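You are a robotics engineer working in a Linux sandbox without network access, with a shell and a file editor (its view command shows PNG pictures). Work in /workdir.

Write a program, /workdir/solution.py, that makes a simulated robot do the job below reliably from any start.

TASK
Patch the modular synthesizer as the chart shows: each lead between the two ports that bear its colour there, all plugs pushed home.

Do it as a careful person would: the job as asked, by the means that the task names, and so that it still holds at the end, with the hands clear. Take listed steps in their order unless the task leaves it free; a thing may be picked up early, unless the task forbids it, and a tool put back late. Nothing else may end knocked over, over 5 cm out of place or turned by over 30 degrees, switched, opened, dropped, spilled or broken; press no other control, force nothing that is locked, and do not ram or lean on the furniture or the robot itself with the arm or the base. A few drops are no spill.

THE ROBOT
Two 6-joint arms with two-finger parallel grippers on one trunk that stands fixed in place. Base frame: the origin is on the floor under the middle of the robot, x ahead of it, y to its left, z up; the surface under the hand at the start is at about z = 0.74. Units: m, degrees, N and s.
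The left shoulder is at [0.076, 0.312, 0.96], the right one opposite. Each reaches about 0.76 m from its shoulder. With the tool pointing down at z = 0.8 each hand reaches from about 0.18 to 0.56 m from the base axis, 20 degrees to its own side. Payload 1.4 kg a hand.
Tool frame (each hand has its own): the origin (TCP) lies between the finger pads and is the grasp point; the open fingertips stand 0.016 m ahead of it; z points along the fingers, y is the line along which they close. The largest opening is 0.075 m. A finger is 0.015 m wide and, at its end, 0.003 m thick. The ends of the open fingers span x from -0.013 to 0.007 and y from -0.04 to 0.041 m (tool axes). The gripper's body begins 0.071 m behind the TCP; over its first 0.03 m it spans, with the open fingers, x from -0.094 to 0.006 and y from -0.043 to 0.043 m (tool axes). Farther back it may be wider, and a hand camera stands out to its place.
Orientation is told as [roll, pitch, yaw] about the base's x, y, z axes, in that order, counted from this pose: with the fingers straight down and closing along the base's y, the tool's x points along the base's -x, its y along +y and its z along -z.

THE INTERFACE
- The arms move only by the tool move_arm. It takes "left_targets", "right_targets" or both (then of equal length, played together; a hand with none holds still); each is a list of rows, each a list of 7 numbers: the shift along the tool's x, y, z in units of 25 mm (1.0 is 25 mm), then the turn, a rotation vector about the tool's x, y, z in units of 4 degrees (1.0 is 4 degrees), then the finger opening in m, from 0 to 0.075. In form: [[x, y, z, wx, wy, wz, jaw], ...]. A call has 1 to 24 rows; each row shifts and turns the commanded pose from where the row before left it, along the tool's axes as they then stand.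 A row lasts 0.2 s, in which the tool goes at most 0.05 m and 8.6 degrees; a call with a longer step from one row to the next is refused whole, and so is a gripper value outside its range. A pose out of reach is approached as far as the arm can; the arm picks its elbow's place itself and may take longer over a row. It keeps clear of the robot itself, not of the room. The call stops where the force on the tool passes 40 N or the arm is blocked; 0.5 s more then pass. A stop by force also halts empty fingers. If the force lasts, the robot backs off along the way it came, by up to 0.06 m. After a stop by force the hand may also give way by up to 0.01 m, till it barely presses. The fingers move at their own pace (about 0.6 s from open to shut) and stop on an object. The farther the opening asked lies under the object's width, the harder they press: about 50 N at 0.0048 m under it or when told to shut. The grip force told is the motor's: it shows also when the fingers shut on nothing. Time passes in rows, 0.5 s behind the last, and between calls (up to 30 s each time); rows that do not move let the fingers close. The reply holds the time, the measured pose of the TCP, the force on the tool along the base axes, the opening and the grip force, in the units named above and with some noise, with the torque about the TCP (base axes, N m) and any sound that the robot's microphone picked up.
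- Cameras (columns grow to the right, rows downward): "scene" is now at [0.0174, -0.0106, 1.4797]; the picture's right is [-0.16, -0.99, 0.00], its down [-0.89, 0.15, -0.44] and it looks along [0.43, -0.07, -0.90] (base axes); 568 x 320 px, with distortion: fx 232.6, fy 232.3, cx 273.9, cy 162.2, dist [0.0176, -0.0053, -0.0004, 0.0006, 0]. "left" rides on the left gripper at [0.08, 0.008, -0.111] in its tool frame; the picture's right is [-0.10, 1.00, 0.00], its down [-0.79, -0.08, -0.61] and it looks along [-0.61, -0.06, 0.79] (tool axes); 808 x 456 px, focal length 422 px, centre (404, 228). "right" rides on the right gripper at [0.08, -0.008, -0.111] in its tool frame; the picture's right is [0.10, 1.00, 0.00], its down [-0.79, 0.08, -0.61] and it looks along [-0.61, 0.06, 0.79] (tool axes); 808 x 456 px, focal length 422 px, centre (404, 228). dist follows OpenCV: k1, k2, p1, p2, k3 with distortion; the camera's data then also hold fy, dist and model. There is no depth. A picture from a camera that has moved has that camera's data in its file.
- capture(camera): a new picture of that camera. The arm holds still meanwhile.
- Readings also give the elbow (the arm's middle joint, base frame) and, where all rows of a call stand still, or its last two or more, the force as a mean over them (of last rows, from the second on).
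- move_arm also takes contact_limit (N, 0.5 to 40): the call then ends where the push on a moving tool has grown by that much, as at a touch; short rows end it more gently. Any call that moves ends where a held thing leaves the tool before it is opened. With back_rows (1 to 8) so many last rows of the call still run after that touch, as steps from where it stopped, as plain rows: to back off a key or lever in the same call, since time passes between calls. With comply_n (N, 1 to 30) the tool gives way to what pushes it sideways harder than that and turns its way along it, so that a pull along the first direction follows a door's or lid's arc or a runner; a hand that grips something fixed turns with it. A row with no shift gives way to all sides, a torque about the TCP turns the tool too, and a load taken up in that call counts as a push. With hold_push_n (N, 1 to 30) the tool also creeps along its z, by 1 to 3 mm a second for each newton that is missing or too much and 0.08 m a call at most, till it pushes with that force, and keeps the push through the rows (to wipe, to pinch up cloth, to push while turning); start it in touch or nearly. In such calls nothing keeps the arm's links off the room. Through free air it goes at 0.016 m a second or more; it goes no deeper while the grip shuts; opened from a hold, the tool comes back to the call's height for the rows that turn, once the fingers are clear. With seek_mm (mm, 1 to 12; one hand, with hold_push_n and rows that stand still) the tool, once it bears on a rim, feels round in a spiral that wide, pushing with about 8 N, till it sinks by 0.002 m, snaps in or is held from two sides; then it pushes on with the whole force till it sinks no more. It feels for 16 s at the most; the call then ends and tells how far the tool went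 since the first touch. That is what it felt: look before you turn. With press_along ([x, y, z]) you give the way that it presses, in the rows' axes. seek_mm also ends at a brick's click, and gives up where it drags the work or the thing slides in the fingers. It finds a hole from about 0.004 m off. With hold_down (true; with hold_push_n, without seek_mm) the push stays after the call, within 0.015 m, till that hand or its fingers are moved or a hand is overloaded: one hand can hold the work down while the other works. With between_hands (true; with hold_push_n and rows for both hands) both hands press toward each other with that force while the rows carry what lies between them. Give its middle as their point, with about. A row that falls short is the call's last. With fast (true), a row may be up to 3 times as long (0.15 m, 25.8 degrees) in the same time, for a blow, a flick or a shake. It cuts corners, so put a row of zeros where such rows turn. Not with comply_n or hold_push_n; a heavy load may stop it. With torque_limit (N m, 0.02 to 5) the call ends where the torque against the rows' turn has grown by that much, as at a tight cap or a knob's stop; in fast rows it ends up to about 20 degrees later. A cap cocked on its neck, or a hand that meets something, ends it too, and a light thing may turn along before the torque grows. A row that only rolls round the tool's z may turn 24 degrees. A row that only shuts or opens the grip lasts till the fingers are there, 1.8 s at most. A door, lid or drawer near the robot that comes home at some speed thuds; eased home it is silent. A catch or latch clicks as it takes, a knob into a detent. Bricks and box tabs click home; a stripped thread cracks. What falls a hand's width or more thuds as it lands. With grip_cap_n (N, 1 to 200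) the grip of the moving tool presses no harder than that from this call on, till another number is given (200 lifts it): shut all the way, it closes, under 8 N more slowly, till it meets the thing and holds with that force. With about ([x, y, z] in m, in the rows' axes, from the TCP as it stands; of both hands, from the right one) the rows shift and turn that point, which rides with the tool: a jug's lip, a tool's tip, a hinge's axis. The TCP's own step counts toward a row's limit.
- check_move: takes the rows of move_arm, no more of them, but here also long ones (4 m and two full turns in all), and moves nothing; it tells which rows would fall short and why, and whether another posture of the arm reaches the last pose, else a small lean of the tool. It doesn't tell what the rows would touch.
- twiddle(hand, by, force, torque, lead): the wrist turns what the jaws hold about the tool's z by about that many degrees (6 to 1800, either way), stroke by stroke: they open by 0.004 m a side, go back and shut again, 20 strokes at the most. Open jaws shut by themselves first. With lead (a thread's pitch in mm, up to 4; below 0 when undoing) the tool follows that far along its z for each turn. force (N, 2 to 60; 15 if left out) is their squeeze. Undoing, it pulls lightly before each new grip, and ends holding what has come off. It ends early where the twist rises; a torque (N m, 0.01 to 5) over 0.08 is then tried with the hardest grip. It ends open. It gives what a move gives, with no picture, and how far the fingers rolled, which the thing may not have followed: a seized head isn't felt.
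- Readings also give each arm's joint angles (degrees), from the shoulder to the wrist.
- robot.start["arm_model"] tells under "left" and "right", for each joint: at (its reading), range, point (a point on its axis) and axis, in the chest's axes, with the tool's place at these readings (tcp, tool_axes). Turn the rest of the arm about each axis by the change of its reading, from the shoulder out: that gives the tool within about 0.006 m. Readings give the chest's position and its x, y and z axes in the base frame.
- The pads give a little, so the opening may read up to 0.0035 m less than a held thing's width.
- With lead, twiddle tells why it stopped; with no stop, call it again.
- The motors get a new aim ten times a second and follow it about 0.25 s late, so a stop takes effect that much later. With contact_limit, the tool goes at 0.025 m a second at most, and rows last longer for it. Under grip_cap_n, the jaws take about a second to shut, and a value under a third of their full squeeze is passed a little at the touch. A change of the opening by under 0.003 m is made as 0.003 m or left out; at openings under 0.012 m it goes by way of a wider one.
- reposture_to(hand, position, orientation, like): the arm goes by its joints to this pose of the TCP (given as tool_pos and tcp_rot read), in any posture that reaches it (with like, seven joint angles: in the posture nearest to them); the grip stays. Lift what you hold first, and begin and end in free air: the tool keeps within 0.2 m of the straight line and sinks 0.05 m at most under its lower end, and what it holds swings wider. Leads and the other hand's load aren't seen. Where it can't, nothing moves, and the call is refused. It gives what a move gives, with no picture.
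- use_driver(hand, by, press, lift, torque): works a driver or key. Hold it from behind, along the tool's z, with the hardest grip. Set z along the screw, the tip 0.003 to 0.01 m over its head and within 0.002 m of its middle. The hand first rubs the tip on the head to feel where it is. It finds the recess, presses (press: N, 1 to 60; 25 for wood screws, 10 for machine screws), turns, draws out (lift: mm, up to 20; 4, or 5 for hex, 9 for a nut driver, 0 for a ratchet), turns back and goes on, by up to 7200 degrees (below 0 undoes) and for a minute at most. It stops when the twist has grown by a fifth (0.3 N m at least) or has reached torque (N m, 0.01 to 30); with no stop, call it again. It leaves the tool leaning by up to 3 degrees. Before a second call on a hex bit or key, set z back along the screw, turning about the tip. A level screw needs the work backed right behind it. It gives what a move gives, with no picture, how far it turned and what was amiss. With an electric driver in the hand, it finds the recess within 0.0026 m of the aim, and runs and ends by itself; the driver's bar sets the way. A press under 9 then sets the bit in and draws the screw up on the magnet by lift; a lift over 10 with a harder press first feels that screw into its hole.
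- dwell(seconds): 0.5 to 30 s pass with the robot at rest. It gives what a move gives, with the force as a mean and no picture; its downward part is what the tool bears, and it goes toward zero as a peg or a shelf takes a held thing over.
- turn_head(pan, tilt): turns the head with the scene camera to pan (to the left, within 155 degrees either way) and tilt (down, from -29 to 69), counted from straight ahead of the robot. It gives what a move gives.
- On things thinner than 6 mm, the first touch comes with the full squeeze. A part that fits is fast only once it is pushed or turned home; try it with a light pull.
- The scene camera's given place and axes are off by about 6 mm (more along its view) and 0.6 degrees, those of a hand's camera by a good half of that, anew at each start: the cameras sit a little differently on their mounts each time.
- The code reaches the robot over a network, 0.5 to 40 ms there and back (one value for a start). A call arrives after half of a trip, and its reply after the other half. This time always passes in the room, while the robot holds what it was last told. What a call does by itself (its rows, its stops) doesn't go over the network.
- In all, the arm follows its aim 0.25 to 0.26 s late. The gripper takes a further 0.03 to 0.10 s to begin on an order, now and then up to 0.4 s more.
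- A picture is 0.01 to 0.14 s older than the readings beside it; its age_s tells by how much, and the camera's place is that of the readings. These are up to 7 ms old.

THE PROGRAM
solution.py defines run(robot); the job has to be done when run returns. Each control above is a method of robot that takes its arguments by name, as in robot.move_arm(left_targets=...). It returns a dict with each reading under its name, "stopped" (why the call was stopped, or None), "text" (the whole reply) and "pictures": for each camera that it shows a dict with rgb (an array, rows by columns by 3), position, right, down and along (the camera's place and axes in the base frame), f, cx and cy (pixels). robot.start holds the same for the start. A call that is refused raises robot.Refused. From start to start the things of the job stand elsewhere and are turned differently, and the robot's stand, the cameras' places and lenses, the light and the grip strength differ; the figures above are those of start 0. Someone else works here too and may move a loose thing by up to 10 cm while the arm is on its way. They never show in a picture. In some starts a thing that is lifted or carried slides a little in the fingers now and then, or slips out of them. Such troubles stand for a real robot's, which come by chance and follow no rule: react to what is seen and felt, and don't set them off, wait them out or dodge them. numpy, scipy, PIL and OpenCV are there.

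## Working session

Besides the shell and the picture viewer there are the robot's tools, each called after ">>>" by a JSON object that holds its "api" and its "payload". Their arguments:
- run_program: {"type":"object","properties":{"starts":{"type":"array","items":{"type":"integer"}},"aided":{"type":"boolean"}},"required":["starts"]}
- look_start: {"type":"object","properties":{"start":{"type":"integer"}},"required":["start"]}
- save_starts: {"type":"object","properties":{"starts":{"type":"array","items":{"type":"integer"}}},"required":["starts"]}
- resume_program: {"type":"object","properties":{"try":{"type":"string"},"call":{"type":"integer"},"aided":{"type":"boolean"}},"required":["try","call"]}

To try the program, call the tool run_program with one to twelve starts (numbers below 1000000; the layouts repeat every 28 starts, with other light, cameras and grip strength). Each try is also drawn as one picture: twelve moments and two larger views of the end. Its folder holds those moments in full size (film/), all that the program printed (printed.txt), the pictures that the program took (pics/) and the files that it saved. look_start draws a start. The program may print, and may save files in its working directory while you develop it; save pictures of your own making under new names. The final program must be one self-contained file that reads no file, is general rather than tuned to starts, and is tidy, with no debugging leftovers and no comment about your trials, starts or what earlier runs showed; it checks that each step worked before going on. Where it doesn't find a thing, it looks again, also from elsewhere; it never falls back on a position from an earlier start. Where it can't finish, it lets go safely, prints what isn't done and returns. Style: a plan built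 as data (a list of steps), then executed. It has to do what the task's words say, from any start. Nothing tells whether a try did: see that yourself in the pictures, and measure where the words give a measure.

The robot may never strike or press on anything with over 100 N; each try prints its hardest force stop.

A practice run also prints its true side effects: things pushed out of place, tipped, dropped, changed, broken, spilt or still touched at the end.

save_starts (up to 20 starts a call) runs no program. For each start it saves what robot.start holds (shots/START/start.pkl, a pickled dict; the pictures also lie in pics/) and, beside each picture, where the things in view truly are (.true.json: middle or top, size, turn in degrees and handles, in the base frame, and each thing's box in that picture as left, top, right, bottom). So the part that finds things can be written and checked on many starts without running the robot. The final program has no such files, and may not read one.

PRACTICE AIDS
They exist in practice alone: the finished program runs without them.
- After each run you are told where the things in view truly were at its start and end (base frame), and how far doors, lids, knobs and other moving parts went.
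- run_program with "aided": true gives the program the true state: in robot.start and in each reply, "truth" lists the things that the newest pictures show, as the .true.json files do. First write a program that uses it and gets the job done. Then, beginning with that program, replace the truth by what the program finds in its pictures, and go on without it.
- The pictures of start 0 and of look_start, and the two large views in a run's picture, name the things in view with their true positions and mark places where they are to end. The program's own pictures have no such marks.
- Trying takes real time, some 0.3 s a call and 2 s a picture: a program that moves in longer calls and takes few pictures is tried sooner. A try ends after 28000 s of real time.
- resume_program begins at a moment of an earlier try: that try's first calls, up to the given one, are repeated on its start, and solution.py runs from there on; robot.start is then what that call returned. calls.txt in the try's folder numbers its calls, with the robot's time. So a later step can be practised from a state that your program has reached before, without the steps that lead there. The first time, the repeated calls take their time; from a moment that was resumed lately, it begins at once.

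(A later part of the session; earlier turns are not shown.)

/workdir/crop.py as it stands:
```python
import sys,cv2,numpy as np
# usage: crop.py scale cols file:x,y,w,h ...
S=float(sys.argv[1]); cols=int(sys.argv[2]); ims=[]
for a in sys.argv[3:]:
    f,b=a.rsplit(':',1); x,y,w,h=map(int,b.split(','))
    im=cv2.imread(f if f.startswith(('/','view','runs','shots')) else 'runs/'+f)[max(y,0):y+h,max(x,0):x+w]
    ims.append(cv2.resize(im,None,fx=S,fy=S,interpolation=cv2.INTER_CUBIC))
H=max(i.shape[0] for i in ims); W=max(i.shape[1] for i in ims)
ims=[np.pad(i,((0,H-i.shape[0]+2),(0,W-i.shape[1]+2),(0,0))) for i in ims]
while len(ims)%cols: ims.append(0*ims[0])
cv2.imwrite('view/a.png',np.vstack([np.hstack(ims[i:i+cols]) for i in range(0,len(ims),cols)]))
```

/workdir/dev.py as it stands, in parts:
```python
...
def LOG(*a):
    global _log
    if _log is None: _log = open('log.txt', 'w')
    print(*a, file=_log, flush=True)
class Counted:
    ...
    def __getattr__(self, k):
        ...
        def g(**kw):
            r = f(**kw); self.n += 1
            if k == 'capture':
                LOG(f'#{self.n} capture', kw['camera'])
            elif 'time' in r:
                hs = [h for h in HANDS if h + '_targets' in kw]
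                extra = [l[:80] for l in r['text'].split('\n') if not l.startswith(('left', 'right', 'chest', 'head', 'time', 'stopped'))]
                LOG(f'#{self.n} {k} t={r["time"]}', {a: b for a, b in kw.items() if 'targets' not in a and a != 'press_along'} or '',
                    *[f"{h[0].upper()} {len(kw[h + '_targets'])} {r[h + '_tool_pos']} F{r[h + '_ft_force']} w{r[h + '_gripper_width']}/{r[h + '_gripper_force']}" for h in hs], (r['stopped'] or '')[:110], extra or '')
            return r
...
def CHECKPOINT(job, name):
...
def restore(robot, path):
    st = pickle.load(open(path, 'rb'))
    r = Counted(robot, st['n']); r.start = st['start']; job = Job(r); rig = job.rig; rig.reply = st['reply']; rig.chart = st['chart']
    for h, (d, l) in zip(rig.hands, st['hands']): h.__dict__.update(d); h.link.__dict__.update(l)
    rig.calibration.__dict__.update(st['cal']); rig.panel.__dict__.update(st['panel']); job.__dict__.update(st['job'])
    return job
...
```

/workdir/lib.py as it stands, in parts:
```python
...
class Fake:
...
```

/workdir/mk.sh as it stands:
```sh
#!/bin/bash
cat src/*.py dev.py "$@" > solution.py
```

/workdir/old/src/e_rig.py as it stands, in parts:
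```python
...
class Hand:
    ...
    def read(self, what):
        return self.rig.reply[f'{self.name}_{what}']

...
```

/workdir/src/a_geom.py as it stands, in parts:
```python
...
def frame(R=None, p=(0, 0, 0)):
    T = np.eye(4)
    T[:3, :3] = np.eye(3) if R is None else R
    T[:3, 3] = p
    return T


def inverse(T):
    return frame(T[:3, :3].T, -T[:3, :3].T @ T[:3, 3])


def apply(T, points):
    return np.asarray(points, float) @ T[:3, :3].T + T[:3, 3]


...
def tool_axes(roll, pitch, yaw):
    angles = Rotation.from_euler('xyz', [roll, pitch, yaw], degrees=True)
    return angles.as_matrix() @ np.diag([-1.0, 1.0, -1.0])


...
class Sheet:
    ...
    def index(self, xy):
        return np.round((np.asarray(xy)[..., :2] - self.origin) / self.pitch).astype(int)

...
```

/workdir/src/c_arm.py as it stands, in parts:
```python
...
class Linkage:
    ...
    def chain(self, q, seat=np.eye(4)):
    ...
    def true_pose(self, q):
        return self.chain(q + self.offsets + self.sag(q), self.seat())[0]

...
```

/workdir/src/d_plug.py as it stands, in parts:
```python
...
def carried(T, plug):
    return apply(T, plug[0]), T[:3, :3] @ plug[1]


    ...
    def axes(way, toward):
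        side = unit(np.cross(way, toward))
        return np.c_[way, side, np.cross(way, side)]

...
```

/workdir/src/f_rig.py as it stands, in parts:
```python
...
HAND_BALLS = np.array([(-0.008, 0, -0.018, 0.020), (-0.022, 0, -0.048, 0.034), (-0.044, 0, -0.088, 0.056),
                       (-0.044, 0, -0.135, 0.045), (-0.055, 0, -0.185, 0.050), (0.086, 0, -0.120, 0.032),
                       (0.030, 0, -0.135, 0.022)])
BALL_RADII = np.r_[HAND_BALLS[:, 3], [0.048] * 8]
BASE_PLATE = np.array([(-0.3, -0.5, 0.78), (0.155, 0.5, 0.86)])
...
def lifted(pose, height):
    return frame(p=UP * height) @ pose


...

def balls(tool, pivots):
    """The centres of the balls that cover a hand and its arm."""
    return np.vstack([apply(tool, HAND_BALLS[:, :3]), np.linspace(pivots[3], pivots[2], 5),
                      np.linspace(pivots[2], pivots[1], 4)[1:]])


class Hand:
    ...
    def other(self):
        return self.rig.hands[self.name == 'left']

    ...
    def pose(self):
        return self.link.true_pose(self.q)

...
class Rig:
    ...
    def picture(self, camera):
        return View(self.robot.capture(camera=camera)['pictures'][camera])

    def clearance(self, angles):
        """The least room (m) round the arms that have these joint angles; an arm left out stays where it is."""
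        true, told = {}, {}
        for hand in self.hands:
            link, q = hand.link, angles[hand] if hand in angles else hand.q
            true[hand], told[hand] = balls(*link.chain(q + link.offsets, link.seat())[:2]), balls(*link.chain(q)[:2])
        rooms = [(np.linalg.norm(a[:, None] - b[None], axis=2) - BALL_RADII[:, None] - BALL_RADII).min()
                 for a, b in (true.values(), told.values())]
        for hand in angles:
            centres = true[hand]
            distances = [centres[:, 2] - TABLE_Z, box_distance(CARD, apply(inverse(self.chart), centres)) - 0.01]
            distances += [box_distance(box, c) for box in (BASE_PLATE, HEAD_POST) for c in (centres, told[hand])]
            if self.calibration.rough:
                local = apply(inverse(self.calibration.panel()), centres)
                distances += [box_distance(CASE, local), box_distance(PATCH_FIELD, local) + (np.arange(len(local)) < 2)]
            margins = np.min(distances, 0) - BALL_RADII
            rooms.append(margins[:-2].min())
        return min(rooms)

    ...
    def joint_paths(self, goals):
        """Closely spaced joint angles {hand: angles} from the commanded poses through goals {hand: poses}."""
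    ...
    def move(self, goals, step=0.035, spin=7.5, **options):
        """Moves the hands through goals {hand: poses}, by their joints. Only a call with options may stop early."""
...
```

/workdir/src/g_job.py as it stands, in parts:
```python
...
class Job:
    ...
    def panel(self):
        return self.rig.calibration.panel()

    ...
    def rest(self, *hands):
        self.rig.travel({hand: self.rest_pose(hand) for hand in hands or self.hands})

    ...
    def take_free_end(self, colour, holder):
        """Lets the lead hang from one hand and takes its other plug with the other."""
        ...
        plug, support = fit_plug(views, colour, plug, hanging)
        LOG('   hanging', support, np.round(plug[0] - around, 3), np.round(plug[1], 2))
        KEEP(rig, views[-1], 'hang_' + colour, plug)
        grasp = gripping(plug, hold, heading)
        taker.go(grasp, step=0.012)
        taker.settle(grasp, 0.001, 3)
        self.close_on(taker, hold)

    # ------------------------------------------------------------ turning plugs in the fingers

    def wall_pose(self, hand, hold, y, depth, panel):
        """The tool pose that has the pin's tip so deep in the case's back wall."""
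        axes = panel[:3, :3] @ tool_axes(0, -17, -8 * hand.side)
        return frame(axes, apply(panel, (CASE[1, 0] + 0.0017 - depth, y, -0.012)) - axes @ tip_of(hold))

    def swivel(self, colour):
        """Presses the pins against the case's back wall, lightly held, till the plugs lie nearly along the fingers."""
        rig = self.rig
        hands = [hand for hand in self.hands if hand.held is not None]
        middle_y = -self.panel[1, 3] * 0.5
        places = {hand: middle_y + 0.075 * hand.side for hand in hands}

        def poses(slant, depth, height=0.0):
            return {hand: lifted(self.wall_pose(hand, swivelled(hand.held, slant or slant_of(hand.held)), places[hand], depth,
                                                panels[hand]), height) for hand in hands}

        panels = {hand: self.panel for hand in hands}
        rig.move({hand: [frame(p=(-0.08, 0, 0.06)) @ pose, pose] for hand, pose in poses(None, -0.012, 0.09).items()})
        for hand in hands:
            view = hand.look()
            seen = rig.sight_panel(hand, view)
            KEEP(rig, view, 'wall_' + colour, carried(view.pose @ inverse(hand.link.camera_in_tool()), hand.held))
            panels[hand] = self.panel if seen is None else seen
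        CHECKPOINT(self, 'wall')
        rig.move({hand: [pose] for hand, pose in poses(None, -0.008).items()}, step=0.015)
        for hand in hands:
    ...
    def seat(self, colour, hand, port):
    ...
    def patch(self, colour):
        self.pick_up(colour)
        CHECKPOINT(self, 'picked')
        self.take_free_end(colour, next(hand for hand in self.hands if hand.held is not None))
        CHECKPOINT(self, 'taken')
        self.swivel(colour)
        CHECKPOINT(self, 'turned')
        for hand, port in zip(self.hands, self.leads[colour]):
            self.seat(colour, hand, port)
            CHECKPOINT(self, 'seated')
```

View /workdir/runs/027_start0/film.png

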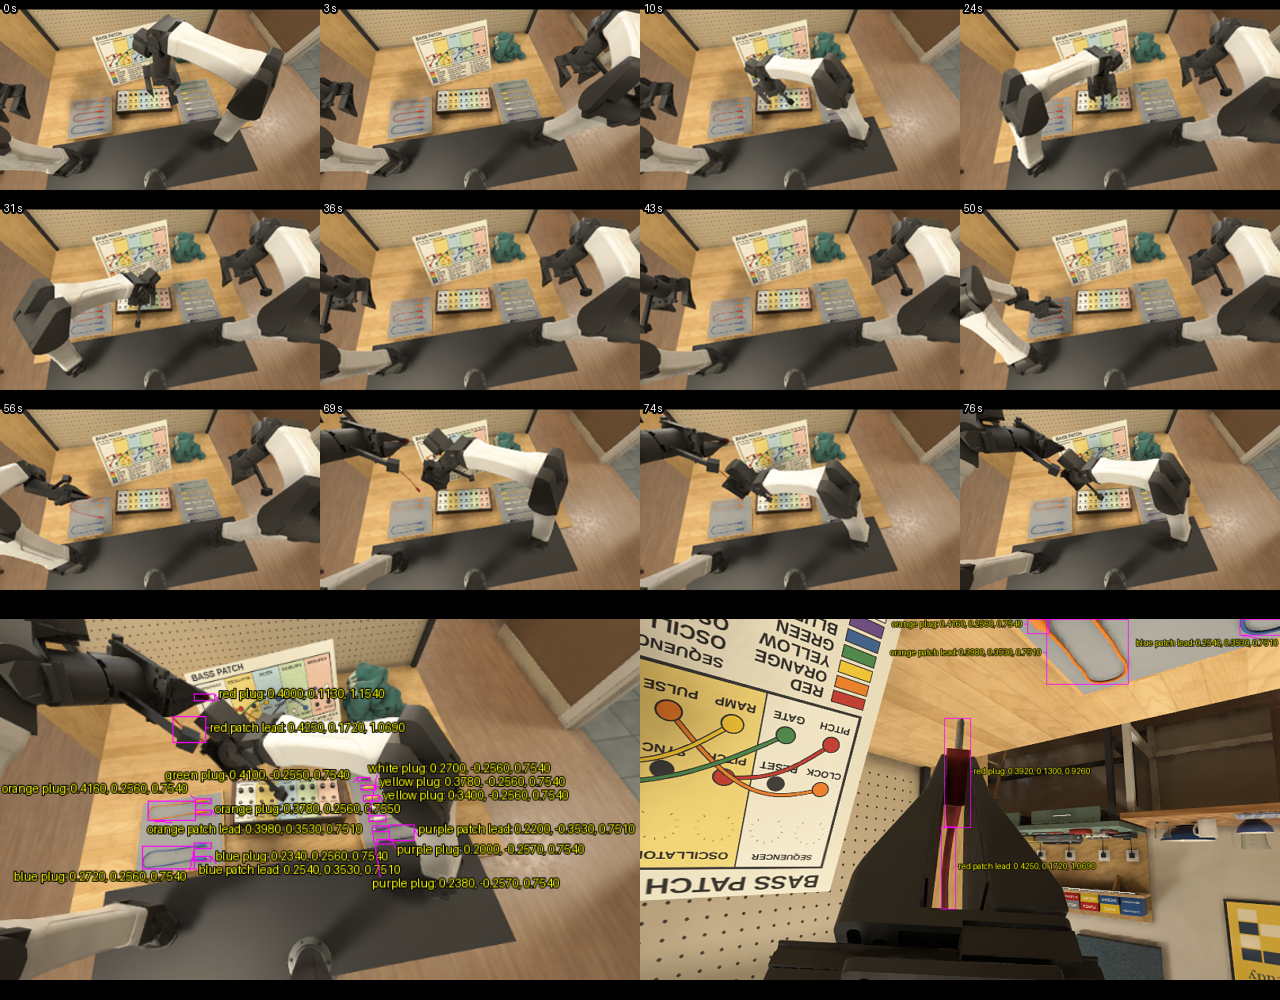

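```bash
cd /workdir && tail -3 runs/027_start0/calls.txt | cut -c1-300; cat > t2.py <<'E'
from lib import *
r=Fake(); 
job=restore(r,'runs/027_start0/ck_52_taken.pkl'); rig=job.rig
hands=job.hands
middle_y = -job.panel[1, 3] * 0.5
goals={h:lifted(job.wall_pose(h,h.held,middle_y+0.075*h.side,-0.012,job.panel),0.09) for h in hands}
route={h:[frame(p=(-0.08, 0, 0.06)) @ p, p] for h,p in goals.items()}
paths=rig.joint_paths(route)
for qs in zip(*paths.values()):
    a=dict(zip(paths,qs))
    B={h:balls(*h.link.chain(a[h])[:2]) for h in hands}
    d=np.linalg.norm(B[hands[0]][:,None]-B[hands[1]][None],axis=2)-BALL_RADII[:,None]-BALL_RADII
    print(round(rig.clearance(a),3), np.unravel_index(d.argmin(),d.shape), round(d.min(),3), [h.link.chain(a[h])[0][:3,3] for h in hands], np.degrees(qs[0]).round(), np.degrees(qs[1]).round())
E
python3 t2.py
```

```text
51 74.3 s move_arm
52 75.2 s move_arm
53 76.4 s move_arm
0.08 (np.int64(0), np.int64(4)) 0.095 [array([0.357, 0.149, 1.232]), array([0.36 , 0.195, 0.949])] [ 11. -22.  93.  48.  73.  81.] [58. 33. 85.  8. 88. -1.]
0.068 (np.int64(0), np.int64(4)) 0.077 [array([0.368, 0.14 , 1.211]), array([0.369, 0.173, 0.946])] [ 14. -19.  92.  49.  75.  77.] [56. 31. 85. 12. 89.  2.]
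0.053 (np.int64(0), np.int64(4)) 0.061 [array([0.377, 0.13 , 1.189]), array([0.376, 0.15 , 0.944])] [ 16. -15.  91.  49.  77.  72.] [54. 30. 85. 16. 89.  5.]
0.041 (np.int64(0), np.int64(4)) 0.047 [array([0.384, 0.12 , 1.167]), array([0.382, 0.126, 0.942])] [ 18. -12.  90.  50.  79.  67.] [52. 29. 86. 20. 90.  7.]
0.034 (np.int64(0), np.int64(4)) 0.038 [array([0.389, 0.111, 1.144]), array([0.387, 0.102, 0.941])] [20. -8. 90. 51. 81. 62.] [50. 28. 86. 25. 91. 10.]
0.029 (np.int64(0), np.int64(4)) 0.033 [array([0.393, 0.101, 1.121]), array([0.39 , 0.079, 0.941])] [22. -4. 89. 51. 83. 57.] [48. 27. 86. 29. 92. 13.]
0.018 (np.int64(0), np.int64(2)) 0.024 [array([0.396, 0.092, 1.098]), array([0.391, 0.055, 0.941])] [25. -1. 88. 52. 85. 53.] [46. 25. 87. 33. 92. 16.]
0.013 (np.int64(0), np.int64(2)) 0.016 [array([0.396, 0.084, 1.075]), array([0.391, 0.031, 0.942])] [27.  3. 87. 53. 87. 48.] [44. 24. 87. 38. 93. 18.]
0.016 (np.int64(0), np.int64(2)) 0.016 [array([0.396, 0.076, 1.052]), array([0.39 , 0.007, 0.944])] [29.  7. 86. 54. 89. 43.] [42. 23. 87. 42. 94. 21.]
0.023 (np.int64(0), np.int64(2)) 0.023 [array([0.394, 0.069, 1.029]), array([ 0.387, -0.016,  0.946])] [31. 10. 86. 54. 91. 38.] [40. 22. 87. 46. 94. 24.]
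0.026 (np.int64(2), np.int64(2)) 0.027 [array([0.392, 0.062, 1.006]), array([ 0.382, -0.039,  0.949])] [33. 14. 85. 55. 93. 34.] [38. 20. 88. 50. 95. 26.]
0.025 (np.int64(2), np.int64(2)) 0.025 [array([0.388, 0.056, 0.984]), array([ 0.377, -0.061,  0.952])] [36. 17. 84. 56. 95. 29.] [36. 19. 88. 55. 96. 29.]
0.026 (np.int64(2), np.int64(2)) 0.026 [array([0.383, 0.051, 0.963]), array([ 0.37 , -0.083,  0.956])] [38. 21. 83. 57. 97. 24.] [34. 18. 88. 59. 97. 32.]
0.024 (np.int64(2), np.int64(2)) 0.024 [array([0.39 , 0.05 , 0.959]), array([ 0.377, -0.082,  0.952])] [37. 22. 82. 56. 96. 23.] [34. 19. 87. 58. 97. 31.]
0.023 (np.int64(2), np.int64(2)) 0.023 [array([0.397, 0.049, 0.954]), array([ 0.384, -0.082,  0.948])] [37. 24. 81. 56. 96. 23.] [33. 21. 87. 58. 96. 31.]
0.022 (np.int64(2), np.int64(2)) 0.022 [array([0.404, 0.049, 0.95 ]), array([ 0.391, -0.081,  0.943])] [36. 25. 80. 55. 96. 23.] [33. 22. 86. 57. 96. 30.]
0.021 (np.int64(2), np.int64(2)) 0.021 [array([0.411, 0.048, 0.945]), array([ 0.397, -0.081,  0.939])] [36. 27. 79. 55. 96. 22.] [32. 24. 85. 57. 96. 30.]
0.02 (np.int64(2), np.int64(2)) 0.02 [array([0.417, 0.048, 0.94 ]), array([ 0.404, -0.081,  0.934])] [35. 28. 78. 54. 96. 22.] [32. 25. 84. 56. 96. 29.]
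0.02 (np.int64(2), np.int64(2)) 0.02 [array([0.424, 0.048, 0.936]), array([ 0.411, -0.081,  0.929])] [35. 29. 77. 54. 96. 21.] [31. 26. 83. 56. 96. 29.]
0.02 (np.int64(2), np.int64(2)) 0.02 [array([0.431, 0.048, 0.93 ]), array([ 0.418, -0.081,  0.924])] [34. 31. 76. 53. 96. 21.] [31. 28. 82. 55. 96. 28.]
0.021 (np.int64(2), np.int64(2)) 0.021 [array([0.438, 0.048, 0.925]), array([ 0.424, -0.081,  0.919])] [34. 32. 75. 53. 96. 20.] [30. 29. 81. 54. 96. 28.]
0.021 (np.int64(2), np.int64(2)) 0.021 [array([0.444, 0.048, 0.92 ]), array([ 0.431, -0.082,  0.913])] [33. 34. 74. 52. 95. 20.] [30. 30. 80. 54. 96. 27.]
0.022 (np.int64(2), np.int64(2)) 0.022 [array([0.451, 0.048, 0.914]), array([ 0.437, -0.082,  0.908])] [33. 35. 73. 52. 95. 19.] [29. 32. 79. 53. 95. 27.]
0.023 (np.int64(2), np.int64(2)) 0.023 [array([0.457, 0.049, 0.909]), array([ 0.444, -0.083,  0.902])] [32. 36. 72. 51. 95. 19.] [29. 33. 79. 53. 95. 26.]
0.025 (np.int64(2), np.int64(2)) 0.025 [array([0.464, 0.049, 0.903]), array([ 0.45 , -0.084,  0.896])] [32. 38. 71. 51. 95. 18.] [28. 35. 78. 52. 95. 26.]
```

```bash
cd /workdir && cat > x2.py <<'E'

def run(robot):
    job = restore(robot, '/workdir/runs/027_start0/ck_52_taken.pkl')
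    try:
        job.swivel('red')
    except Trouble as t:
        LOG(t); LOG(job.rig.reply['text']); LOG({k: v for k, v in job.rig.reply.items() if k not in ('text', 'pictures')})
E
./mk.sh x2.py
```

```text
(no output)
```

>>> {"api": "resume_program", "payload": {"try": "027_start0", "call": 52}}

```text
start 0: the program ran to its end; ended at 77 s after 1 calls; force stops 0; side effects: red patch a is still touched; red patch b is still touched; picture: runs/028_start0/film.png
truly, at the start (base frame, m): red patch lead middle [0.325, 0.353, 0.751]; red plug middle [0.306, 0.256, 0.754], turned 31.0 degrees; red plug middle [0.344, 0.256, 0.754], turned 89.0 degrees; orange patch lead middle [0.398, 0.353, 0.751]; orange plug middle [0.378, 0.256, 0.754], turned 38.0 degrees; orange plug middle [0.416, 0.256, 0.754], turned 161.0 degrees; yellow patch lead middle [0.36, -0.352, 0.751]; yellow plug middle [0.34, -0.256, 0.754], turned 92.0 degrees; yellow plug middle [0.378, -0.256, 0.754], turned 144.0 degrees; green patch lead middle [0.43, -0.352, 0.751]; green plug middle [0.41, -0.255, 0.754], turned 165.0 degrees; green plug middle [0.448, -0.255, 0.754], turned 21.0 degrees; blue patch lead middle [0.254, 0.353, 0.751]; blue plug middle [0.234, 0.256, 0.754], turned 37.0 degrees; blue plug middle [0.272, 0.256, 0.754], turned 50.0 degrees; purple patch lead middle [0.22, -0.353, 0.751]
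truly, at the end (base frame, m): red patch lead middle [0.425, 0.172, 1.07]; red plug middle [0.392, 0.131, 0.926], turned 139.0 degrees; red plug middle [0.4, 0.112, 1.154], turned -177.0 degrees; orange patch lead middle [0.398, 0.353, 0.751]; orange plug middle [0.378, 0.256, 0.755], turned 119.0 degrees; orange plug middle [0.416, 0.256, 0.754], turned 160.0 degrees; yellow plug middle [0.34, -0.256, 0.754], turned 92.0 degrees; yellow plug middle [0.378, -0.256, 0.754], turned 144.0 degrees; green plug middle [0.41, -0.255, 0.754], turned 165.0 degrees; blue patch lead middle [0.254, 0.353, 0.751]; blue plug middle [0.234, 0.256, 0.754], turned 38.0 degrees; blue plug middle [0.272, 0.256, 0.754], turned 64.0 degrees; purple patch lead middle [0.22, -0.353, 0.751]; purple plug middle [0.2, -0.257, 0.754], turned 92.0 degrees; purple plug middle [0.238, -0.257, 0.754], turned 144.0 degrees; white plug middle [0.27, -0.256, 0.754], turned 165.0 degrees
```

```bash
cd /workdir && cat runs/028_start0/log.txt | cut -c1-700
```

```text
#53 move_arm t=76.6  L 15 [0.3881, 0.1157, 1.1749] F[2.3, -1.7, -1.5] w0.0096/49.8 R 15 [0.385, 0.12, 0.9384] F[-0.8, 2.0, 0.2] w0.0094/49.9  ['the right forearm leant on something, up to 4 N']
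   arrived [[289.7, 68.7], [218.2, 49.6]]
a move was stopped or fell short
time: 76.6
left_tool_pos: [0.3881, 0.1157, 1.1749]
left_tcp_rot: [-53.6, -10.7, 50.4]
left_ft_force: [2.3, -1.7, -1.5]
left_torque: [-0.11, 0.0, 0.01]
left_gripper_width: 0.0096
left_gripper_force: 49.8
left_joint angles: [18.3, -11.9, 0.0, 90.8, 47.6, 79.1, 68.8]
left_elbow: [0.0271, 0.311, 1.2179]
left hand out of reach, approached as far as the arm can: row 3 (row 3: the arm would meet the other arm; short by 0.012 m and 3.0 degrees)
right_tool_pos: [0.385, 0.12, 0.9384]
right_tcp_rot: [7.4, -43.2, 40.9]
right_ft_force: [-0.8, 2.0, 0.2]
right_torque: [0.07, -0.02, 0.01]
right_gripper_width: 0.0094
right_gripper_force: 49.9
right_joint angles: [51.6, 29.3, 0.0, 85.4, 21.7, 90.0, 7.8]
right_elbow: [0.1519, -0.1831, 1.1901]
left joints allow a turn about the tool's z of: [130.0, -50.0]
right joints allow a turn about the tool's z of: [110.0, -130.0]
the right forearm leant on something, up to 4 N
chest position: [0.0, 0.0001, 0.9599]
chest axes: [[1.0, 0.0, 0.0], [0.0, 1.0, 0.0], [0.0, 0.0, 1.0]]
head pan, tilt: [-9.5, 64.1]
{'stopped': None, 'time': 76.6, 'left_tool_pos': [0.3881, 0.1157, 1.1749], 'left_tcp_rot': [-53.6, -10.7, 50.4], 'left_ft_force': [2.3, -1.7, -1.5], 'left_torque': [-0.11, 0.0, 0.01], 'left_gripper_width': 0.0096, 'left_gripper_force': 49.8, 'left_joint angles': [18.3, -11.9, 0.0, 90.8, 47.6, 79.1, 68.8], 'left_elbow': [0.0271, 0.311, 1.2179], 'left hand out of reach, approached as far as the arm can': 'row 3 (row 3: the arm would meet the other arm; short by 0.012 m and 3.0 degrees)', 'right_tool_pos': [0.385, 0.12, 0.9384], 'right_tcp_rot': [7.4, -43.2, 40.9], 'right_ft_force': [-0.8, 2.0, 0.2], 'right_torque': [0.07, -0.02, 0.01], 'right_gripper_width': 0.0094, 'right_gripper_force':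 49.9
```

```bash
cd /workdir && ls runs/028_start0/film runs/027_start0/film; cat > t2.py <<'E'
from lib import *
r=Fake(); 
job=restore(r,'runs/027_start0/ck_52_taken.pkl'); rig=job.rig
for h,q in zip(job.hands,([18.3, -11.9, 90.8, 47.6, 79.1, 68.8],[51.6, 29.3, 85.4, 21.7, 90.0, 7.8])):
    T,pv,ax=h.link.chain(np.radians(q)); print(T[:3,3]); print(np.c_[pv,ax,apply(inverse(T),pv)]); print(balls(T,pv))
E
python3 t2.py; python3 crop.py 3 1 runs/027_start0/film/$(ls runs/027_start0/film | tail -1):60,0,400,260
```

```text
runs/027_start0/film:
00_0s.png
01_3s.png
02_10s.png
03_24s.png
04_31s.png
05_36s.png
06_43s.png
07_50s.png
08_56s.png
09_69s.png
10_74s.png
11_76s.png

runs/028_start0/film:
00_0s.png
01_8s.png
02_15s.png
03_26s.png
04_33s.png
05_40s.png
06_45s.png
07_51s.png
08_56s.png
09_69s.png
10_74s.png
11_77s.png
[0.388 0.116 1.175]
[[ 0.06   0.3    0.919  0.     0.    -1.     0.114  0.412 -0.156]
 [ 0.079  0.294  0.96   0.314  0.949  0.     0.099  0.37  -0.164]
 [ 0.027  0.311  1.218  0.314  0.949  0.     0.071  0.193 -0.358]
 [ 0.245  0.239  1.324  0.314  0.949 -0.    -0.031 -0.005 -0.239]
 [ 0.323  0.213  1.312  0.565 -0.187  0.804 -0.058 -0.037 -0.166]
 [ 0.325  0.205  1.26  -0.69   0.427  0.584 -0.044 -0.    -0.131]]
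[[0.381 0.13  1.187]
 [0.369 0.153 1.207]
 [0.355 0.187 1.234]
 [0.323 0.207 1.262]
 [0.295 0.237 1.293]
 [0.252 0.102 1.229]
 [0.276 0.151 1.248]
 [0.245 0.239 1.324]
 [0.19  0.257 1.298]
 [0.136 0.275 1.271]
 [0.082 0.293 1.245]
 [0.027 0.311 1.218]
 [0.045 0.305 1.132]
 [0.062 0.299 1.046]
 [0.079 0.294 0.96 ]]
[0.385 0.12  0.938]
[[ 0.06  -0.3    0.919  0.     0.     1.     0.393 -0.06  -0.352]
 [ 0.072 -0.284  0.96  -0.784  0.621  0.     0.351 -0.054 -0.368]
 [ 0.153 -0.183  1.19  -0.784  0.621  0.     0.101 -0.02  -0.446]
 [ 0.306  0.011  1.142 -0.784  0.621 -0.    -0.044  0.    -0.24 ]
 [ 0.356  0.074  1.116 -0.45  -0.568 -0.69  -0.083  0.005 -0.166]
 [ 0.353  0.07   1.063  0.428  0.541 -0.724 -0.044  0.    -0.131]]
[[ 0.382  0.114  0.957]
 [ 0.377  0.105  0.988]
 [ 0.372  0.093  1.032]
 [ 0.352  0.068  1.066]
 [ 0.336  0.046  1.11 ]
 [ 0.286  0.014  0.966]
 [ 0.311  0.033  1.015]
 [ 0.306  0.011  1.142]
 [ 0.268 -0.037  1.154]
 [ 0.23  -0.086  1.166]
 [ 0.191 -0.134  1.178]
 [ 0.153 -0.183  1.19 ]
 [ 0.126 -0.217  1.113]
 [ 0.099 -0.25   1.037]
 [ 0.072 -0.284  0.96 ]]
```

View /workdir/view/a.png

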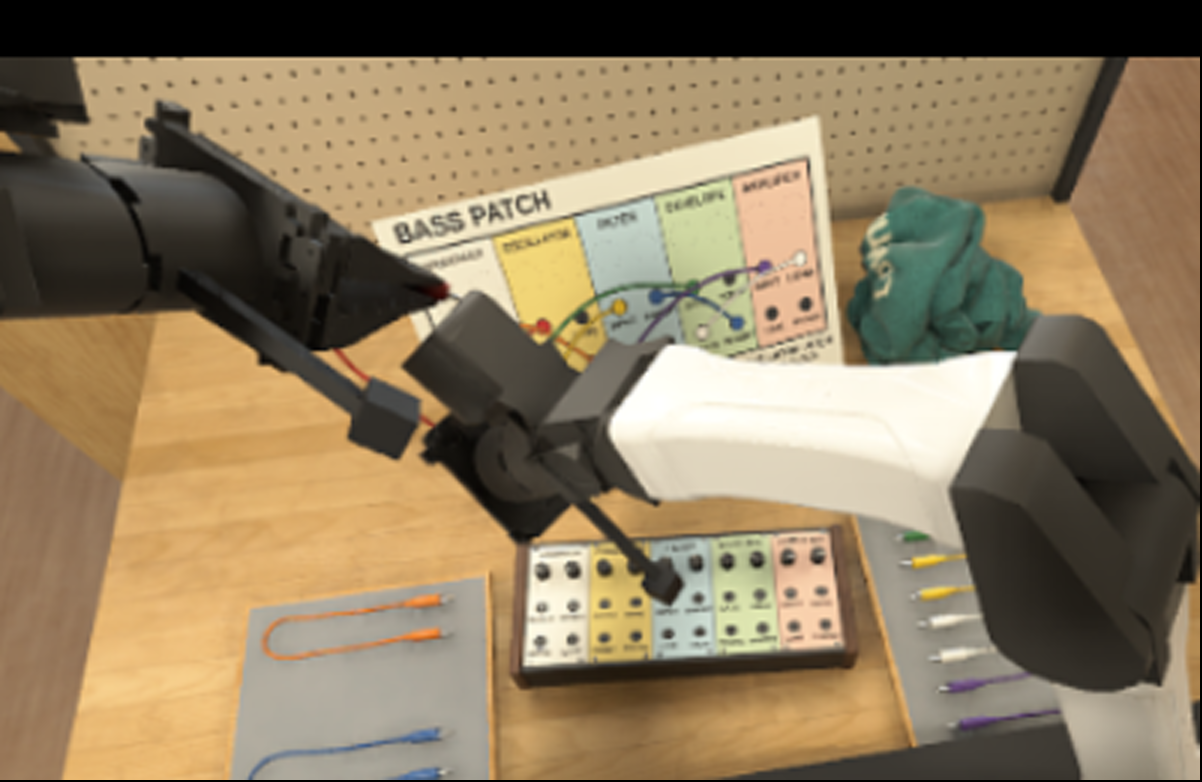

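```bash
cd /workdir && python3 - <<'E'
p='src/f_rig.py'; s=open(p).read()
s=s.replace("BALL_RADII = np.r_[HAND_BALLS[:, 3], [0.048] * 8]","BALL_RADII = np.r_[HAND_BALLS[:, 3], [0.048] * 9]")
s=s.replace('''def balls(tool, pivots):
    """The centres of the balls that cover a hand and its arm."""
    return np.vstack([apply(tool, HAND_BALLS[:, :3]), np.linspace(pivots[3], pivots[2], 5),
                      np.linspace(pivots[2], pivots[1], 4)[1:]])''','''def balls(tool, pivots, axes):
    """The centres of the balls that cover a hand and its arm."""
    return np.vstack([apply(tool, HAND_BALLS[:, :3]), pivots[4] - 0.012 * axes[4],
                      np.linspace(pivots[3], pivots[2], 5), np.linspace(pivots[2], pivots[1], 4)[1:]])''')
s=s.replace("balls(*link.chain(q + link.offsets, link.seat())[:2]), balls(*link.chain(q)[:2])","balls(*link.chain(q + link.offsets, link.seat())), balls(*link.chain(q))")
open(p,'w').write(s)
E
cat > t2.py <<'E'
from lib import *
r=Fake(); 
job=restore(r,'runs/027_start0/ck_52_taken.pkl'); rig=job.rig
L,R=hands=job.hands
print(np.round(R.link.chain(R.q)[2][4],2), np.round(L.link.chain(L.q)[2][4],2))
def tail(h,T): 
    n,w=carried(T,h.held); return n-w*0.036
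def ev(route,show=False):
    paths=rig.joint_paths(route)
    if paths is None: return -1,1
    cs,ds=[],[]
    for qs in list(zip(*paths.values()))[::2]:
        a=dict(zip(paths,qs)); cs.append(rig.clearance(a)); ds.append(np.linalg.norm(tail(L,L.link.true_pose(a[L]))-tail(R,R.link.true_pose(a[R]))))
    if show: print(np.round(cs,3)); print(np.round(ds,3))
    return min(cs),max(ds[1:])
end={h:frame(tool_axes(0,-17,-8*h.side),(0.38,0.09*h.side,0.97)) for h in hands}
print(L.pose[:3,3],R.pose[:3,3], Rotation.from_matrix(R.pose[:3,:3]@np.diag([-1,1,-1])).as_euler('xyz',degrees=True),Rotation.from_matrix(L.pose[:3,:3]@np.diag([-1,1,-1])).as_euler('xyz',degrees=True))
for lp,lr,rp,rr in [((0.36,0.27,1.08),(-30,-20,20),(0.37,0.13,0.96),(0,-35,40)),
                    ((0.36,0.28,1.05),(-20,-20,10),(0.37,0.12,0.96),(0,-35,40)),
                    ((0.36,0.26,1.06),(-30,-20,10),(0.37,0.10,0.96),(0,-40,40)),
                    ((0.36,0.29,1.08),(-40,-20,20),(0.37,0.14,0.96),(0,-45,45)),
                    ]:
    print(ev({L:[frame(tool_axes(*lr),lp),end[L]],R:[frame(tool_axes(*rr),rp),end[R]]},True))
E
python3 t2.py
```

```text
[-0.31 -0.49 -0.82] [ 0.46 -0.1   0.88]
[0.351 0.147 1.218] [0.357 0.195 0.942] [ -2.658 -54.001  62.022] [-59.839  -0.746  59.803]
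[0.048 0.028 0.019 0.025 0.043 0.066 0.086 0.087 0.084 0.081 0.077 0.064 0.046]
[0.261 0.233 0.208 0.188 0.175 0.172 0.178 0.178 0.177 0.177 0.177 0.176 0.175]
(np.float64(0.01881268639448018), np.float64(0.232812020527946))
[0.048 0.026 0.019 0.032 0.053 0.071 0.093 0.092 0.089 0.085 0.08  0.062 0.046]
[0.261 0.228 0.198 0.175 0.162 0.162 0.175 0.178 0.18  0.181 0.18  0.178 0.175]
(np.float64(0.019362574597528187), np.float64(0.22753429157148933))
[0.048 0.029 0.027 0.042 0.062 0.081 0.101 0.111 0.104 0.095 0.086 0.068 0.046]
[0.261 0.227 0.198 0.177 0.166 0.167 0.18  0.181 0.182 0.182 0.18  0.178 0.175]
(np.float64(0.026599334681184486), np.float64(0.22714008646814182))
[0.048 0.032 0.034 0.05  0.07  0.087 0.091 0.105 0.114 0.107 0.094 0.074 0.046]
[0.261 0.228 0.201 0.182 0.173 0.174 0.185 0.184 0.183 0.182 0.181 0.178 0.175]
(np.float64(0.032434872337476175), np.float64(0.22842449046628863))
```

```bash
cd /workdir && python3 - <<'E'
p='src/f_rig.py'; s=open(p).read()
s=s.replace('''    return np.vstack([apply(tool, HAND_BALLS[:, :3]), pivots[4] - 0.012 * axes[4],
                      np.linspace(pivots[3], pivots[2], 5), np.linspace(pivots[2], pivots[1], 4)[1:]])''','''    motor = pivots[4] + 0.012 * axes[4] * np.sign(axes[4] @ (pivots[4] - pivots[5]))
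    return np.vstack([apply(tool, HAND_BALLS[:, :3]), motor, np.linspace(pivots[3], pivots[2], 5),
                      np.linspace(pivots[2], pivots[1], 4)[1:]])''')
open(p,'w').write(s)
s=open('t2.py').read()
s=s[:s.index('for lp,lr')]+'''
for lp,lr,rp,rr in [((0.36,0.29,1.08),(-40,-20,20),(0.37,0.14,0.96),(0,-45,45)),
    ((0.36,0.31,1.11),(-40,-20,20),(0.36,0.16,0.95),(0,-45,45)),
    ((0.38,0.31,1.12),(-45,-15,30),(0.35,0.16,0.95),(0,-50,50)),
    ((0.39,0.30,1.11),(-45,-15,30),(0.34,0.14,0.95),(0,-50,50)),
                    ]:
    print(ev({L:[frame(tool_axes(*lr),lp),end[L]],R:[frame(tool_axes(*rr),rp),end[R]]},True))
'''
open('t2.py','w').write(s)
E
python3 t2.py
```

```text
[-0.31 -0.49 -0.82] [ 0.46 -0.1   0.88]
[0.351 0.147 1.218] [0.357 0.195 0.942] [ -2.658 -54.001  62.022] [-59.839  -0.746  59.803]
[0.048 0.032 0.034 0.05  0.07  0.087 0.091 0.105 0.114 0.107 0.094 0.067 0.032]
[0.261 0.228 0.201 0.182 0.173 0.174 0.185 0.184 0.183 0.182 0.181 0.178 0.175]
(np.float64(0.03234389248687655), np.float64(0.22842449046628863))
[0.048 0.037 0.04  0.055 0.076 0.082 0.082 0.098 0.114 0.104 0.09  0.068 0.032]
[0.261 0.235 0.214 0.201 0.196 0.2   0.212 0.202 0.195 0.189 0.184 0.179 0.175]
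(np.float64(0.03234389248687655), np.float64(0.23452521447767746))
[0.048 0.044 0.052 0.067 0.081 0.081 0.082 0.098 0.113 0.112 0.093 0.07  0.032]
[0.261 0.237 0.219 0.207 0.204 0.21  0.222 0.208 0.195 0.186 0.18  0.176 0.175]
(np.float64(0.03234389248687655), np.float64(0.23693598350298523))
[0.048 0.045 0.056 0.064 0.083 0.084 0.083 0.101 0.114 0.115 0.094 0.07  0.032]
[0.261 0.236 0.217 0.206 0.204 0.211 0.227 0.21  0.197 0.186 0.179 0.175 0.175]
(np.float64(0.03234389248687655), np.float64(0.23607462427582745))
```

```bash
cd /workdir && python3 - <<'E'
p='src/g_job.py'; s=open(p).read()
s=s.replace("middle_y + 0.075 * hand.side","middle_y + 0.09 * hand.side")
s=s.replace('''    # ------------------------------------------------------------ turning plugs in the fingers
''','''    def side_by_side(self, holder):
        """Brings the hand that holds the upper plug down beside the other."""
        side = holder.side
        beside = {hand: frame(tool_axes(0, -17, -8 * hand.side), (0.38, 0.095 * hand.side, 0.99)) for hand in self.hands}
        self.rig.move({holder: [frame(tool_axes(-45 * side, -15, 30 * side), (0.39, 0.30 * side, 1.11)), beside[holder]],
                       holder.other: [frame(tool_axes(0, -50, 50 * side), (0.34, 0.14 * side, 0.95)), beside[holder.other]]})

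    # ------------------------------------------------------------ turning plugs in the fingers
''')
s=s.replace('''        self.take_free_end(colour, next(hand for hand in self.hands if hand.held is not None))
        CHECKPOINT(self, 'taken')
''','''        holder = next(hand for hand in self.hands if hand.held is not None)
        self.take_free_end(colour, holder)
        CHECKPOINT(self, 'taken')
        self.side_by_side(holder)
''')
s=s.replace("rig.move({hand: [frame(p=(-0.08, 0, 0.06)) @ pose, pose] for hand, pose in poses(None, -0.012, 0.09).items()})","rig.move({hand: [frame(p=(-0.02, 0, 0.06)) @ pose, pose] for hand, pose in poses(None, -0.012, 0.09).items()})")
open(p,'w').write(s)
p='dev.py'; s=open(p).read()
s=s.replace("""extra = [l[:80] for l in r['text'].split('\\n') if not l.startswith(('left', 'right', 'chest', 'head', 'time', 'stopped'))]""",
"""extra = [l[:150] for l in r['text'].split('\\n') if not l.startswith(('left_', 'right_', 'left joints', 'right joints', 'chest', 'head', 'time', 'stopped'))]""")
open(p,'w').write(s)
E
cat > x2.py <<'E'

def run(robot):
    job = restore(robot, '/workdir/runs/027_start0/ck_52_taken.pkl')
    colour = 'red'
    job.side_by_side(job.hands[0])
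    job.swivel(colour)
    CHECKPOINT(job, 'turned')
    for hand, port in zip(job.hands, job.leads[colour]):
        job.seat(colour, hand, port)
        CHECKPOINT(job, 'seated')
    job.rest(); job.rig.picture('scene')
E
./mk.sh x2.py
```

```text
(no output)
```

>>> {"api": "resume_program", "payload": {"try": "027_start0", "call": 52}}

```text
start 0: the program ran to its end; ended at 133 s after 58 calls; force stops 0; side effects: none; picture: runs/029_start0/film.png
truly, at the start (base frame, m): red patch lead middle [0.325, 0.353, 0.751]; red plug middle [0.306, 0.256, 0.754], turned 31.0 degrees; red plug middle [0.344, 0.256, 0.754], turned 89.0 degrees; orange patch lead middle [0.398, 0.353, 0.751]; orange plug middle [0.378, 0.256, 0.754], turned 38.0 degrees; orange plug middle [0.416, 0.256, 0.754], turned 161.0 degrees; yellow patch lead middle [0.36, -0.352, 0.751]; yellow plug middle [0.34, -0.256, 0.754], turned 92.0 degrees; yellow plug middle [0.378, -0.256, 0.754], turned 144.0 degrees; green patch lead middle [0.43, -0.352, 0.751]; green plug middle [0.41, -0.255, 0.754], turned 165.0 degrees; green plug middle [0.448, -0.255, 0.754], turned 21.0 degrees; blue patch lead middle [0.254, 0.353, 0.751]; blue plug middle [0.234, 0.256, 0.754], turned 37.0 degrees; blue plug middle [0.272, 0.256, 0.754], turned 50.0 degrees; purple patch lead middle [0.22, -0.353, 0.751]
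truly, at the end (base frame, m): red patch lead middle [0.398, 0.13, 0.856]; red plug middle [0.367, 0.075, 0.806], turned 126.0 degrees; red plug middle [0.337, 0.139, 0.799], turned 129.0 degrees; orange patch lead middle [0.398, 0.353, 0.751]; orange plug middle [0.378, 0.256, 0.755], turned 119.0 degrees; orange plug middle [0.416, 0.256, 0.754], turned 160.0 degrees; yellow patch lead middle [0.36, -0.352, 0.751]; yellow plug middle [0.34, -0.256, 0.754], turned 92.0 degrees; yellow plug middle [0.378, -0.256, 0.754], turned 144.0 degrees; green patch lead middle [0.43, -0.352, 0.751]; green plug middle [0.41, -0.255, 0.754], turned 165.0 degrees; green plug middle [0.448, -0.255, 0.754], turned 21.0 degrees; blue patch lead middle [0.254, 0.353, 0.751]; blue plug middle [0.234, 0.256, 0.754], turned 38.0 degrees; blue plug middle [0.272, 0.256, 0.754], turned 64.0 degrees; purple patch lead middle [0.22, -0.353, 0.751]
```

```bash
cd /workdir && cat runs/029_start0/log.txt | cut -c1-260
```

```text
#53 move_arm t=78.8  L 14 [0.3874, 0.0821, 0.9931] F[-2.9, 3.0, -2.4] w0.0096/49.8 R 14 [0.3882, -0.0957, 0.9867] F[0.7, -0.1, -0.6] w0.0095/49.9  
   arrived [[2.3, 0.5], [3.4, 0.4]]
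#54 move_arm t=80.2  L 4 [0.4663, 0.0638, 0.903] F[-1.3, -0.3, 1.9] w0.0096/50.1 R 4 [0.4507, -0.1002, 0.8968] F[-2.3, -1.2, 0.0] w0.0095/50.0  
   arrived [[1.4, 0.6], [2.4, 0.5]]
#55 capture left
   panel left not found
#56 capture right
   panel right not found
CHECKPOINT wall 56
#57 move_arm t=82.3  L 7 [0.4617, 0.0641, 0.8126] F[0.0, -0.1, 1.3] w0.0096/50.0 R 7 [0.4469, -0.1005, 0.8066] F[-2.6, -0.5, 1.1] w0.0095/50.1  
   arrived [[1.1, 0.6], [3.9, 0.4]]
#58 move_arm t=83.5 {'grip_cap_n': 3} L 1 [0.4617, 0.0635, 0.8119] F[-0.3, -1.1, 1.3] w0.0104/6.3  
#59 move_arm t=84.8 {'grip_cap_n': 3} R 1 [0.4465, -0.1006, 0.806] F[0.5, 0.2, 1.7] w0.0101/6.7  
#60 move_arm t=87.8 {'contact_limit': 25} L 12 [0.4369, 0.0672, 0.8178] F[4.8, -1.8, 0.2] w0.0107/4.4 R 12 [0.4213, -0.0986, 0.8115] F[5.1, 1.1, -1.5] w0.0104/4.5  
   short [ 0.0019 -0.0007 -0.0016]
#61 move_arm t=89.0 {'grip_cap_n': 200} L 1 [0.437, 0.0672, 0.8179] F[4.6, -1.7, -2.2] w0.0096/49.3  
   short [ 0.0034 -0.0008 -0.0008]
#62 move_arm t=90.2 {'grip_cap_n': 200} R 1 [0.4213, -0.0989, 0.8113] F[3.6, 0.2, 0.3] w0.0094/49.9  
#63 move_arm t=91.6  L 4 [0.4487, 0.068, 0.9041] F[2.2, -1.5, -1.9] w0.0096/50.2 R 4 [0.433, -0.1018, 0.8998] F[0.0, 0.2, -2.2] w0.0094/49.7  
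   arrived [[5.2, 0.4], [4.5, 0.6]]
CHECKPOINT turned 63
#64 move_arm t=93.7  L 8 [0.3318, 0.132, 0.841] F[-0.6, 0.3, 2.1] w0.0096/49.9 R 8 [0.3362, -0.0107, 0.878] F[-0.2, -0.3, 1.9] w0.0094/49.8  
   arrived [[1.5, 0.7], [3.7, 0.5]]
CHECKPOINT over 64
#65 capture left
#66 capture right
   panel left 36 [0.7 0.1]
   panel right 26 [1.3 0.5]
   hold left [ 1.  -0.4 26. ] 28.7 -0.004 [9, 19]
   tip - port [-0.5 -0.5  9.9] [-0.13  0.09 -0.99]
#67 move_arm t=95.5  L 2 [0.3272, 0.1374, 0.8339] F[1.2, -2.5, -0.6] w0.0096/49.6  
   arrived [[2.9, 0.7]]
   settle [ 0.  -0.9  2.7] 0.8
#68 move_arm t=96.2  L 1 [0.3276, 0.1363, 0.8365] F[0.5, -0.3, -2.2] w0.0096/50.3  
   settle [-0.4  0.2  0.2] 0.6
#69 capture left
#70 capture right
   panel left 32 [0.7 0.2]
   panel right 26 [1.2 0.5]
   hold left [ 1.4 -0.5 25.5] 30.6 -0.002 [6, 19]
   tip - port [-0.7  1.3  3.8] [-0.03  0.03 -1.  ]
   settle [-0.3 -0.1  0.7] 2.4
#71 move_arm t=97.5  L 1 [0.3278, 0.1363, 0.8366] F[1.1, -0.9, -2.2] w0.0096/49.8  
   settle [-0.5 -0.1  0.6] 2.4
#72 move_arm t=98.2  L 1 [0.328, 0.1364, 0.8378] F[-0.4, 0.6, -0.7] w0.0096/50.1  
   settle [-0.7 -0.2 -0.6] 2.3
#73 move_arm t=99.0  L 1 [0.3271, 0.1356, 0.8384] F[2.2, -1.9, -0.4] w0.0096/50.4  
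   settle [ 0.2  0.6 -1.1] 2.3
#74 move_arm t=99.7  L 1 [0.3263, 0.1365, 0.8373] F[-0.2, -0.4, 0.8] w0.0096/50.0  
#75 capture left
#76 capture right
   panel left 32 [0.3 0.2]
   panel right 26 [1.  0.4]
   hold left [ 1.4 -0.7 25.6] 29.8 -0.003 [6, 20]
   tip - port [-1.3  1.4  5.1] [-0.02  0.02 -1.  ]
   settle [ 0.6 -0.6 -0.4] 1.7
#77 move_arm t=101.0  L 1 [0.3263, 0.1362, 0.8362] F[-0.7, 0.1, 0.6] w0.0096/50.2  
   settle [ 0.6 -0.3  0.7] 1.8
#78 move_arm t=101.8  L 1 [0.3264, 0.1359, 0.8366] F[0.0, 0.7, 0.4] w0.0096/49.8  
   settle [ 0.5 -0.   0.3] 1.7
#79 capture left
#80 capture right
   panel left 32 [0.7 0.2]
   panel right 26 [0.9 0.4]
   hold left [ 1.4 -0.7 25.7] 29.8 -0.007 [6, 21]
   tip - port [-1.2  1.1  4.1] [-0.02  0.02 -1.  ]
   settle [ 0.5 -0.4  0.6] 1.6
#81 move_arm t=103.0  L 1 [0.3284, 0.135, 0.838] F[-1.4, 2.1, -0.3] w0.0096/50.5  
   settle [-1.6  0.5 -0.7] 1.4
#82 move_arm t=103.7  L 1 [0.3265, 0.1356, 0.8366] F[1.6, -0.8, -1.4] w0.0096/50.2  
   settle [ 0.3 -0.1  0.6] 1.6
#83 move_arm t=104.5  L 1 [0.3271, 0.136, 0.8372] F[1.6, -0.6, -0.5] w0.0096/49.7  
   settle [-0.2 -0.5  0. ] 1.5
#84 move_arm t=106.7 {'contact_limit': 8} L 11 [0.3278, 0.1352, 0.8263] F[0.7, -0.9, -3.0] w0.0096/49.9 stopped in row 8 (left hand): the force on the tool changed by as much as was asked; the commanded pose now li 
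   nose 7.9 [ 0.5  0.4 -6.1]
#85 move_arm t=109.2 {'hold_push_n': 18} L 10 [0.327, 0.1349, 0.8167] F[-7.6, 6.6, 25.4] w0.0096/50.1  ['heard: snap']
   nose -1.6 True
#86 move_arm t=109.9  L 1 [0.3272, 0.1351, 0.8166] F[-9.9, 5.9, 24.6] w0.0096/50.0  
#87 move_arm t=110.8  L 1 [0.3257, 0.1368, 0.8128] F[-3.4, 1.8, 4.4] w0.0196/0.4  
#88 move_arm t=112.0  L 3 [0.2836, 0.1701, 0.8684] F[1.2, -2.8, -0.1] w0.0196/0.1  
   arrived [[4.2, 0.4]]
CHECKPOINT seated 88
#89 move_arm t=113.7  L 6 [0.3707, 0.2205, 0.8766] F[-0.2, 0.2, 0.5] w0.0196/0.1 R 6 [0.3631, 0.0697, 0.8394] F[0.7, 0.4, 1.5] w0.0094/50.0  
   arrived [[5.0, 0.4], [4.4, 0.5]]
CHECKPOINT over 89
#90 capture right
#91 capture left
   panel right 17 [0.8 0.3]
   panel left 28 [0.6 0.4]
   hold right [ 0.8 -0.1 26.8] 35.6 0.001 [7, 18]
   tip - port [ 0.5 -4.1 12.5] [-0.23 -0.16 -0.96]
#92 move_arm t=115.7  R 3 [0.356, 0.0643, 0.8256] F[2.4, 2.4, -1.2] w0.0094/50.1  
   arrived [[5.7, 0.7]]
   settle [-2.1  4.2  3.1] 0.8
#93 move_arm t=116.5  R 1 [0.3549, 0.0691, 0.8293] F[-0.5, -0.8, -1.7] w0.0094/49.7  
   settle [-0.9 -0.6 -0.5] 0.3
#94 move_arm t=117.2  R 1 [0.3542, 0.0695, 0.829] F[2.3, 2.5, -0.5] w0.0094/49.6  
   settle [-0.2 -1.  -0.2] 0.3
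#95 move_arm t=117.9  R 1 [0.3542, 0.068, 0.8284] F[0.2, 0.3, 0.3] w0.0094/50.2  
   settle [-0.3  0.5  0.4] 0.5
#96 move_arm t=118.7  R 1 [0.3535, 0.0687, 0.8287] F[0.5, -1.4, -2.1] w0.0094/50.2  
#97 capture right
#98 capture left
   panel right 16 [0.9 0.3]
   panel left 21 [0.6 0.3]
   hold right [ 1.8 -0.4 26.1] 40.5 -0.005 [8, 17]
   tip - port [-1.8 -3.   3.5] [-0.07 -0.06 -1.  ]
   settle [-0.7  0.8  0.2] 5.3
#99 move_arm t=120.3  R 1 [0.3524, 0.0697, 0.829] F[1.8, 0.8, -1.7] w0.0094/50.3  
   settle [ 0.4 -0.2 -0.1] 5.3
#100 capture right
#101 capture left
   panel right 16 [0.7 0.4]
   panel left 20 [0.6 0.3]
   hold right [ 2.1 -0.6 25.9] 42.1 -0.011 [7, 15]
   tip - port [-3.  -2.8  3.7] [-0.09 -0.08 -0.99]
   settle [-0.1 -0.1 -0.4] 6.9
#102 capture right
#103 capture left
   panel right 16 [0.5 0.4]
   panel left 20 [0.5 0.3]
   hold right [ 2.1 -0.8 25.9] 42.0 -0.016 [7, 15]
   tip - port [-2.8 -2.9  3.8] [-0.08 -0.09 -0.99]
   settle [-0.2 -0.1 -0.4] 6.9
#104 move_arm t=124.5 {'contact_limit': 8} R 10 [0.3542, 0.0702, 0.8199] F[1.3, -0.2, 0.8] w0.0094/49.7 stopped in row 10 (right hand): the force on the tool changed by as much as was asked; the commanded pose now  
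   nose 8.8 [-0.5 -2.3 -5.1]
#105 move_arm t=127.0 {'hold_push_n': 18} R 10 [0.3555, 0.0694, 0.8133] F[-7.1, -6.0, 20.3] w0.0094/50.6  
   nose 2.5 False
#106 move_arm t=127.8  R 1 [0.3556, 0.0696, 0.8134] F[-7.9, -9.2, 19.2] w0.0094/49.8  
#107 move_arm t=128.7  R 1 [0.3524, 0.0687, 0.806] F[-0.4, -0.7, 1.4] w0.0203/0.1  
#108 move_arm t=129.8  R 3 [0.3001, 0.0357, 0.8472] F[1.6, 2.0, -1.1] w0.0203/0.0  
   arrived [[10.6, 1.4]]
CHECKPOINT seated 108
   travel 0.0 [1, 1]
#109 move_arm t=133.3  L 15 [0.2831, 0.4049, 0.9958] F[-0.4, 0.0, -1.4] w0.0196/0.1 R 15 [0.2743, -0.4022, 0.9983] F[0.0, -0.4, -1.3] w0.0203/0.0  
   arrived [[4.9, 0.3], [1.2, 0.7]]
#110 capture scene
```

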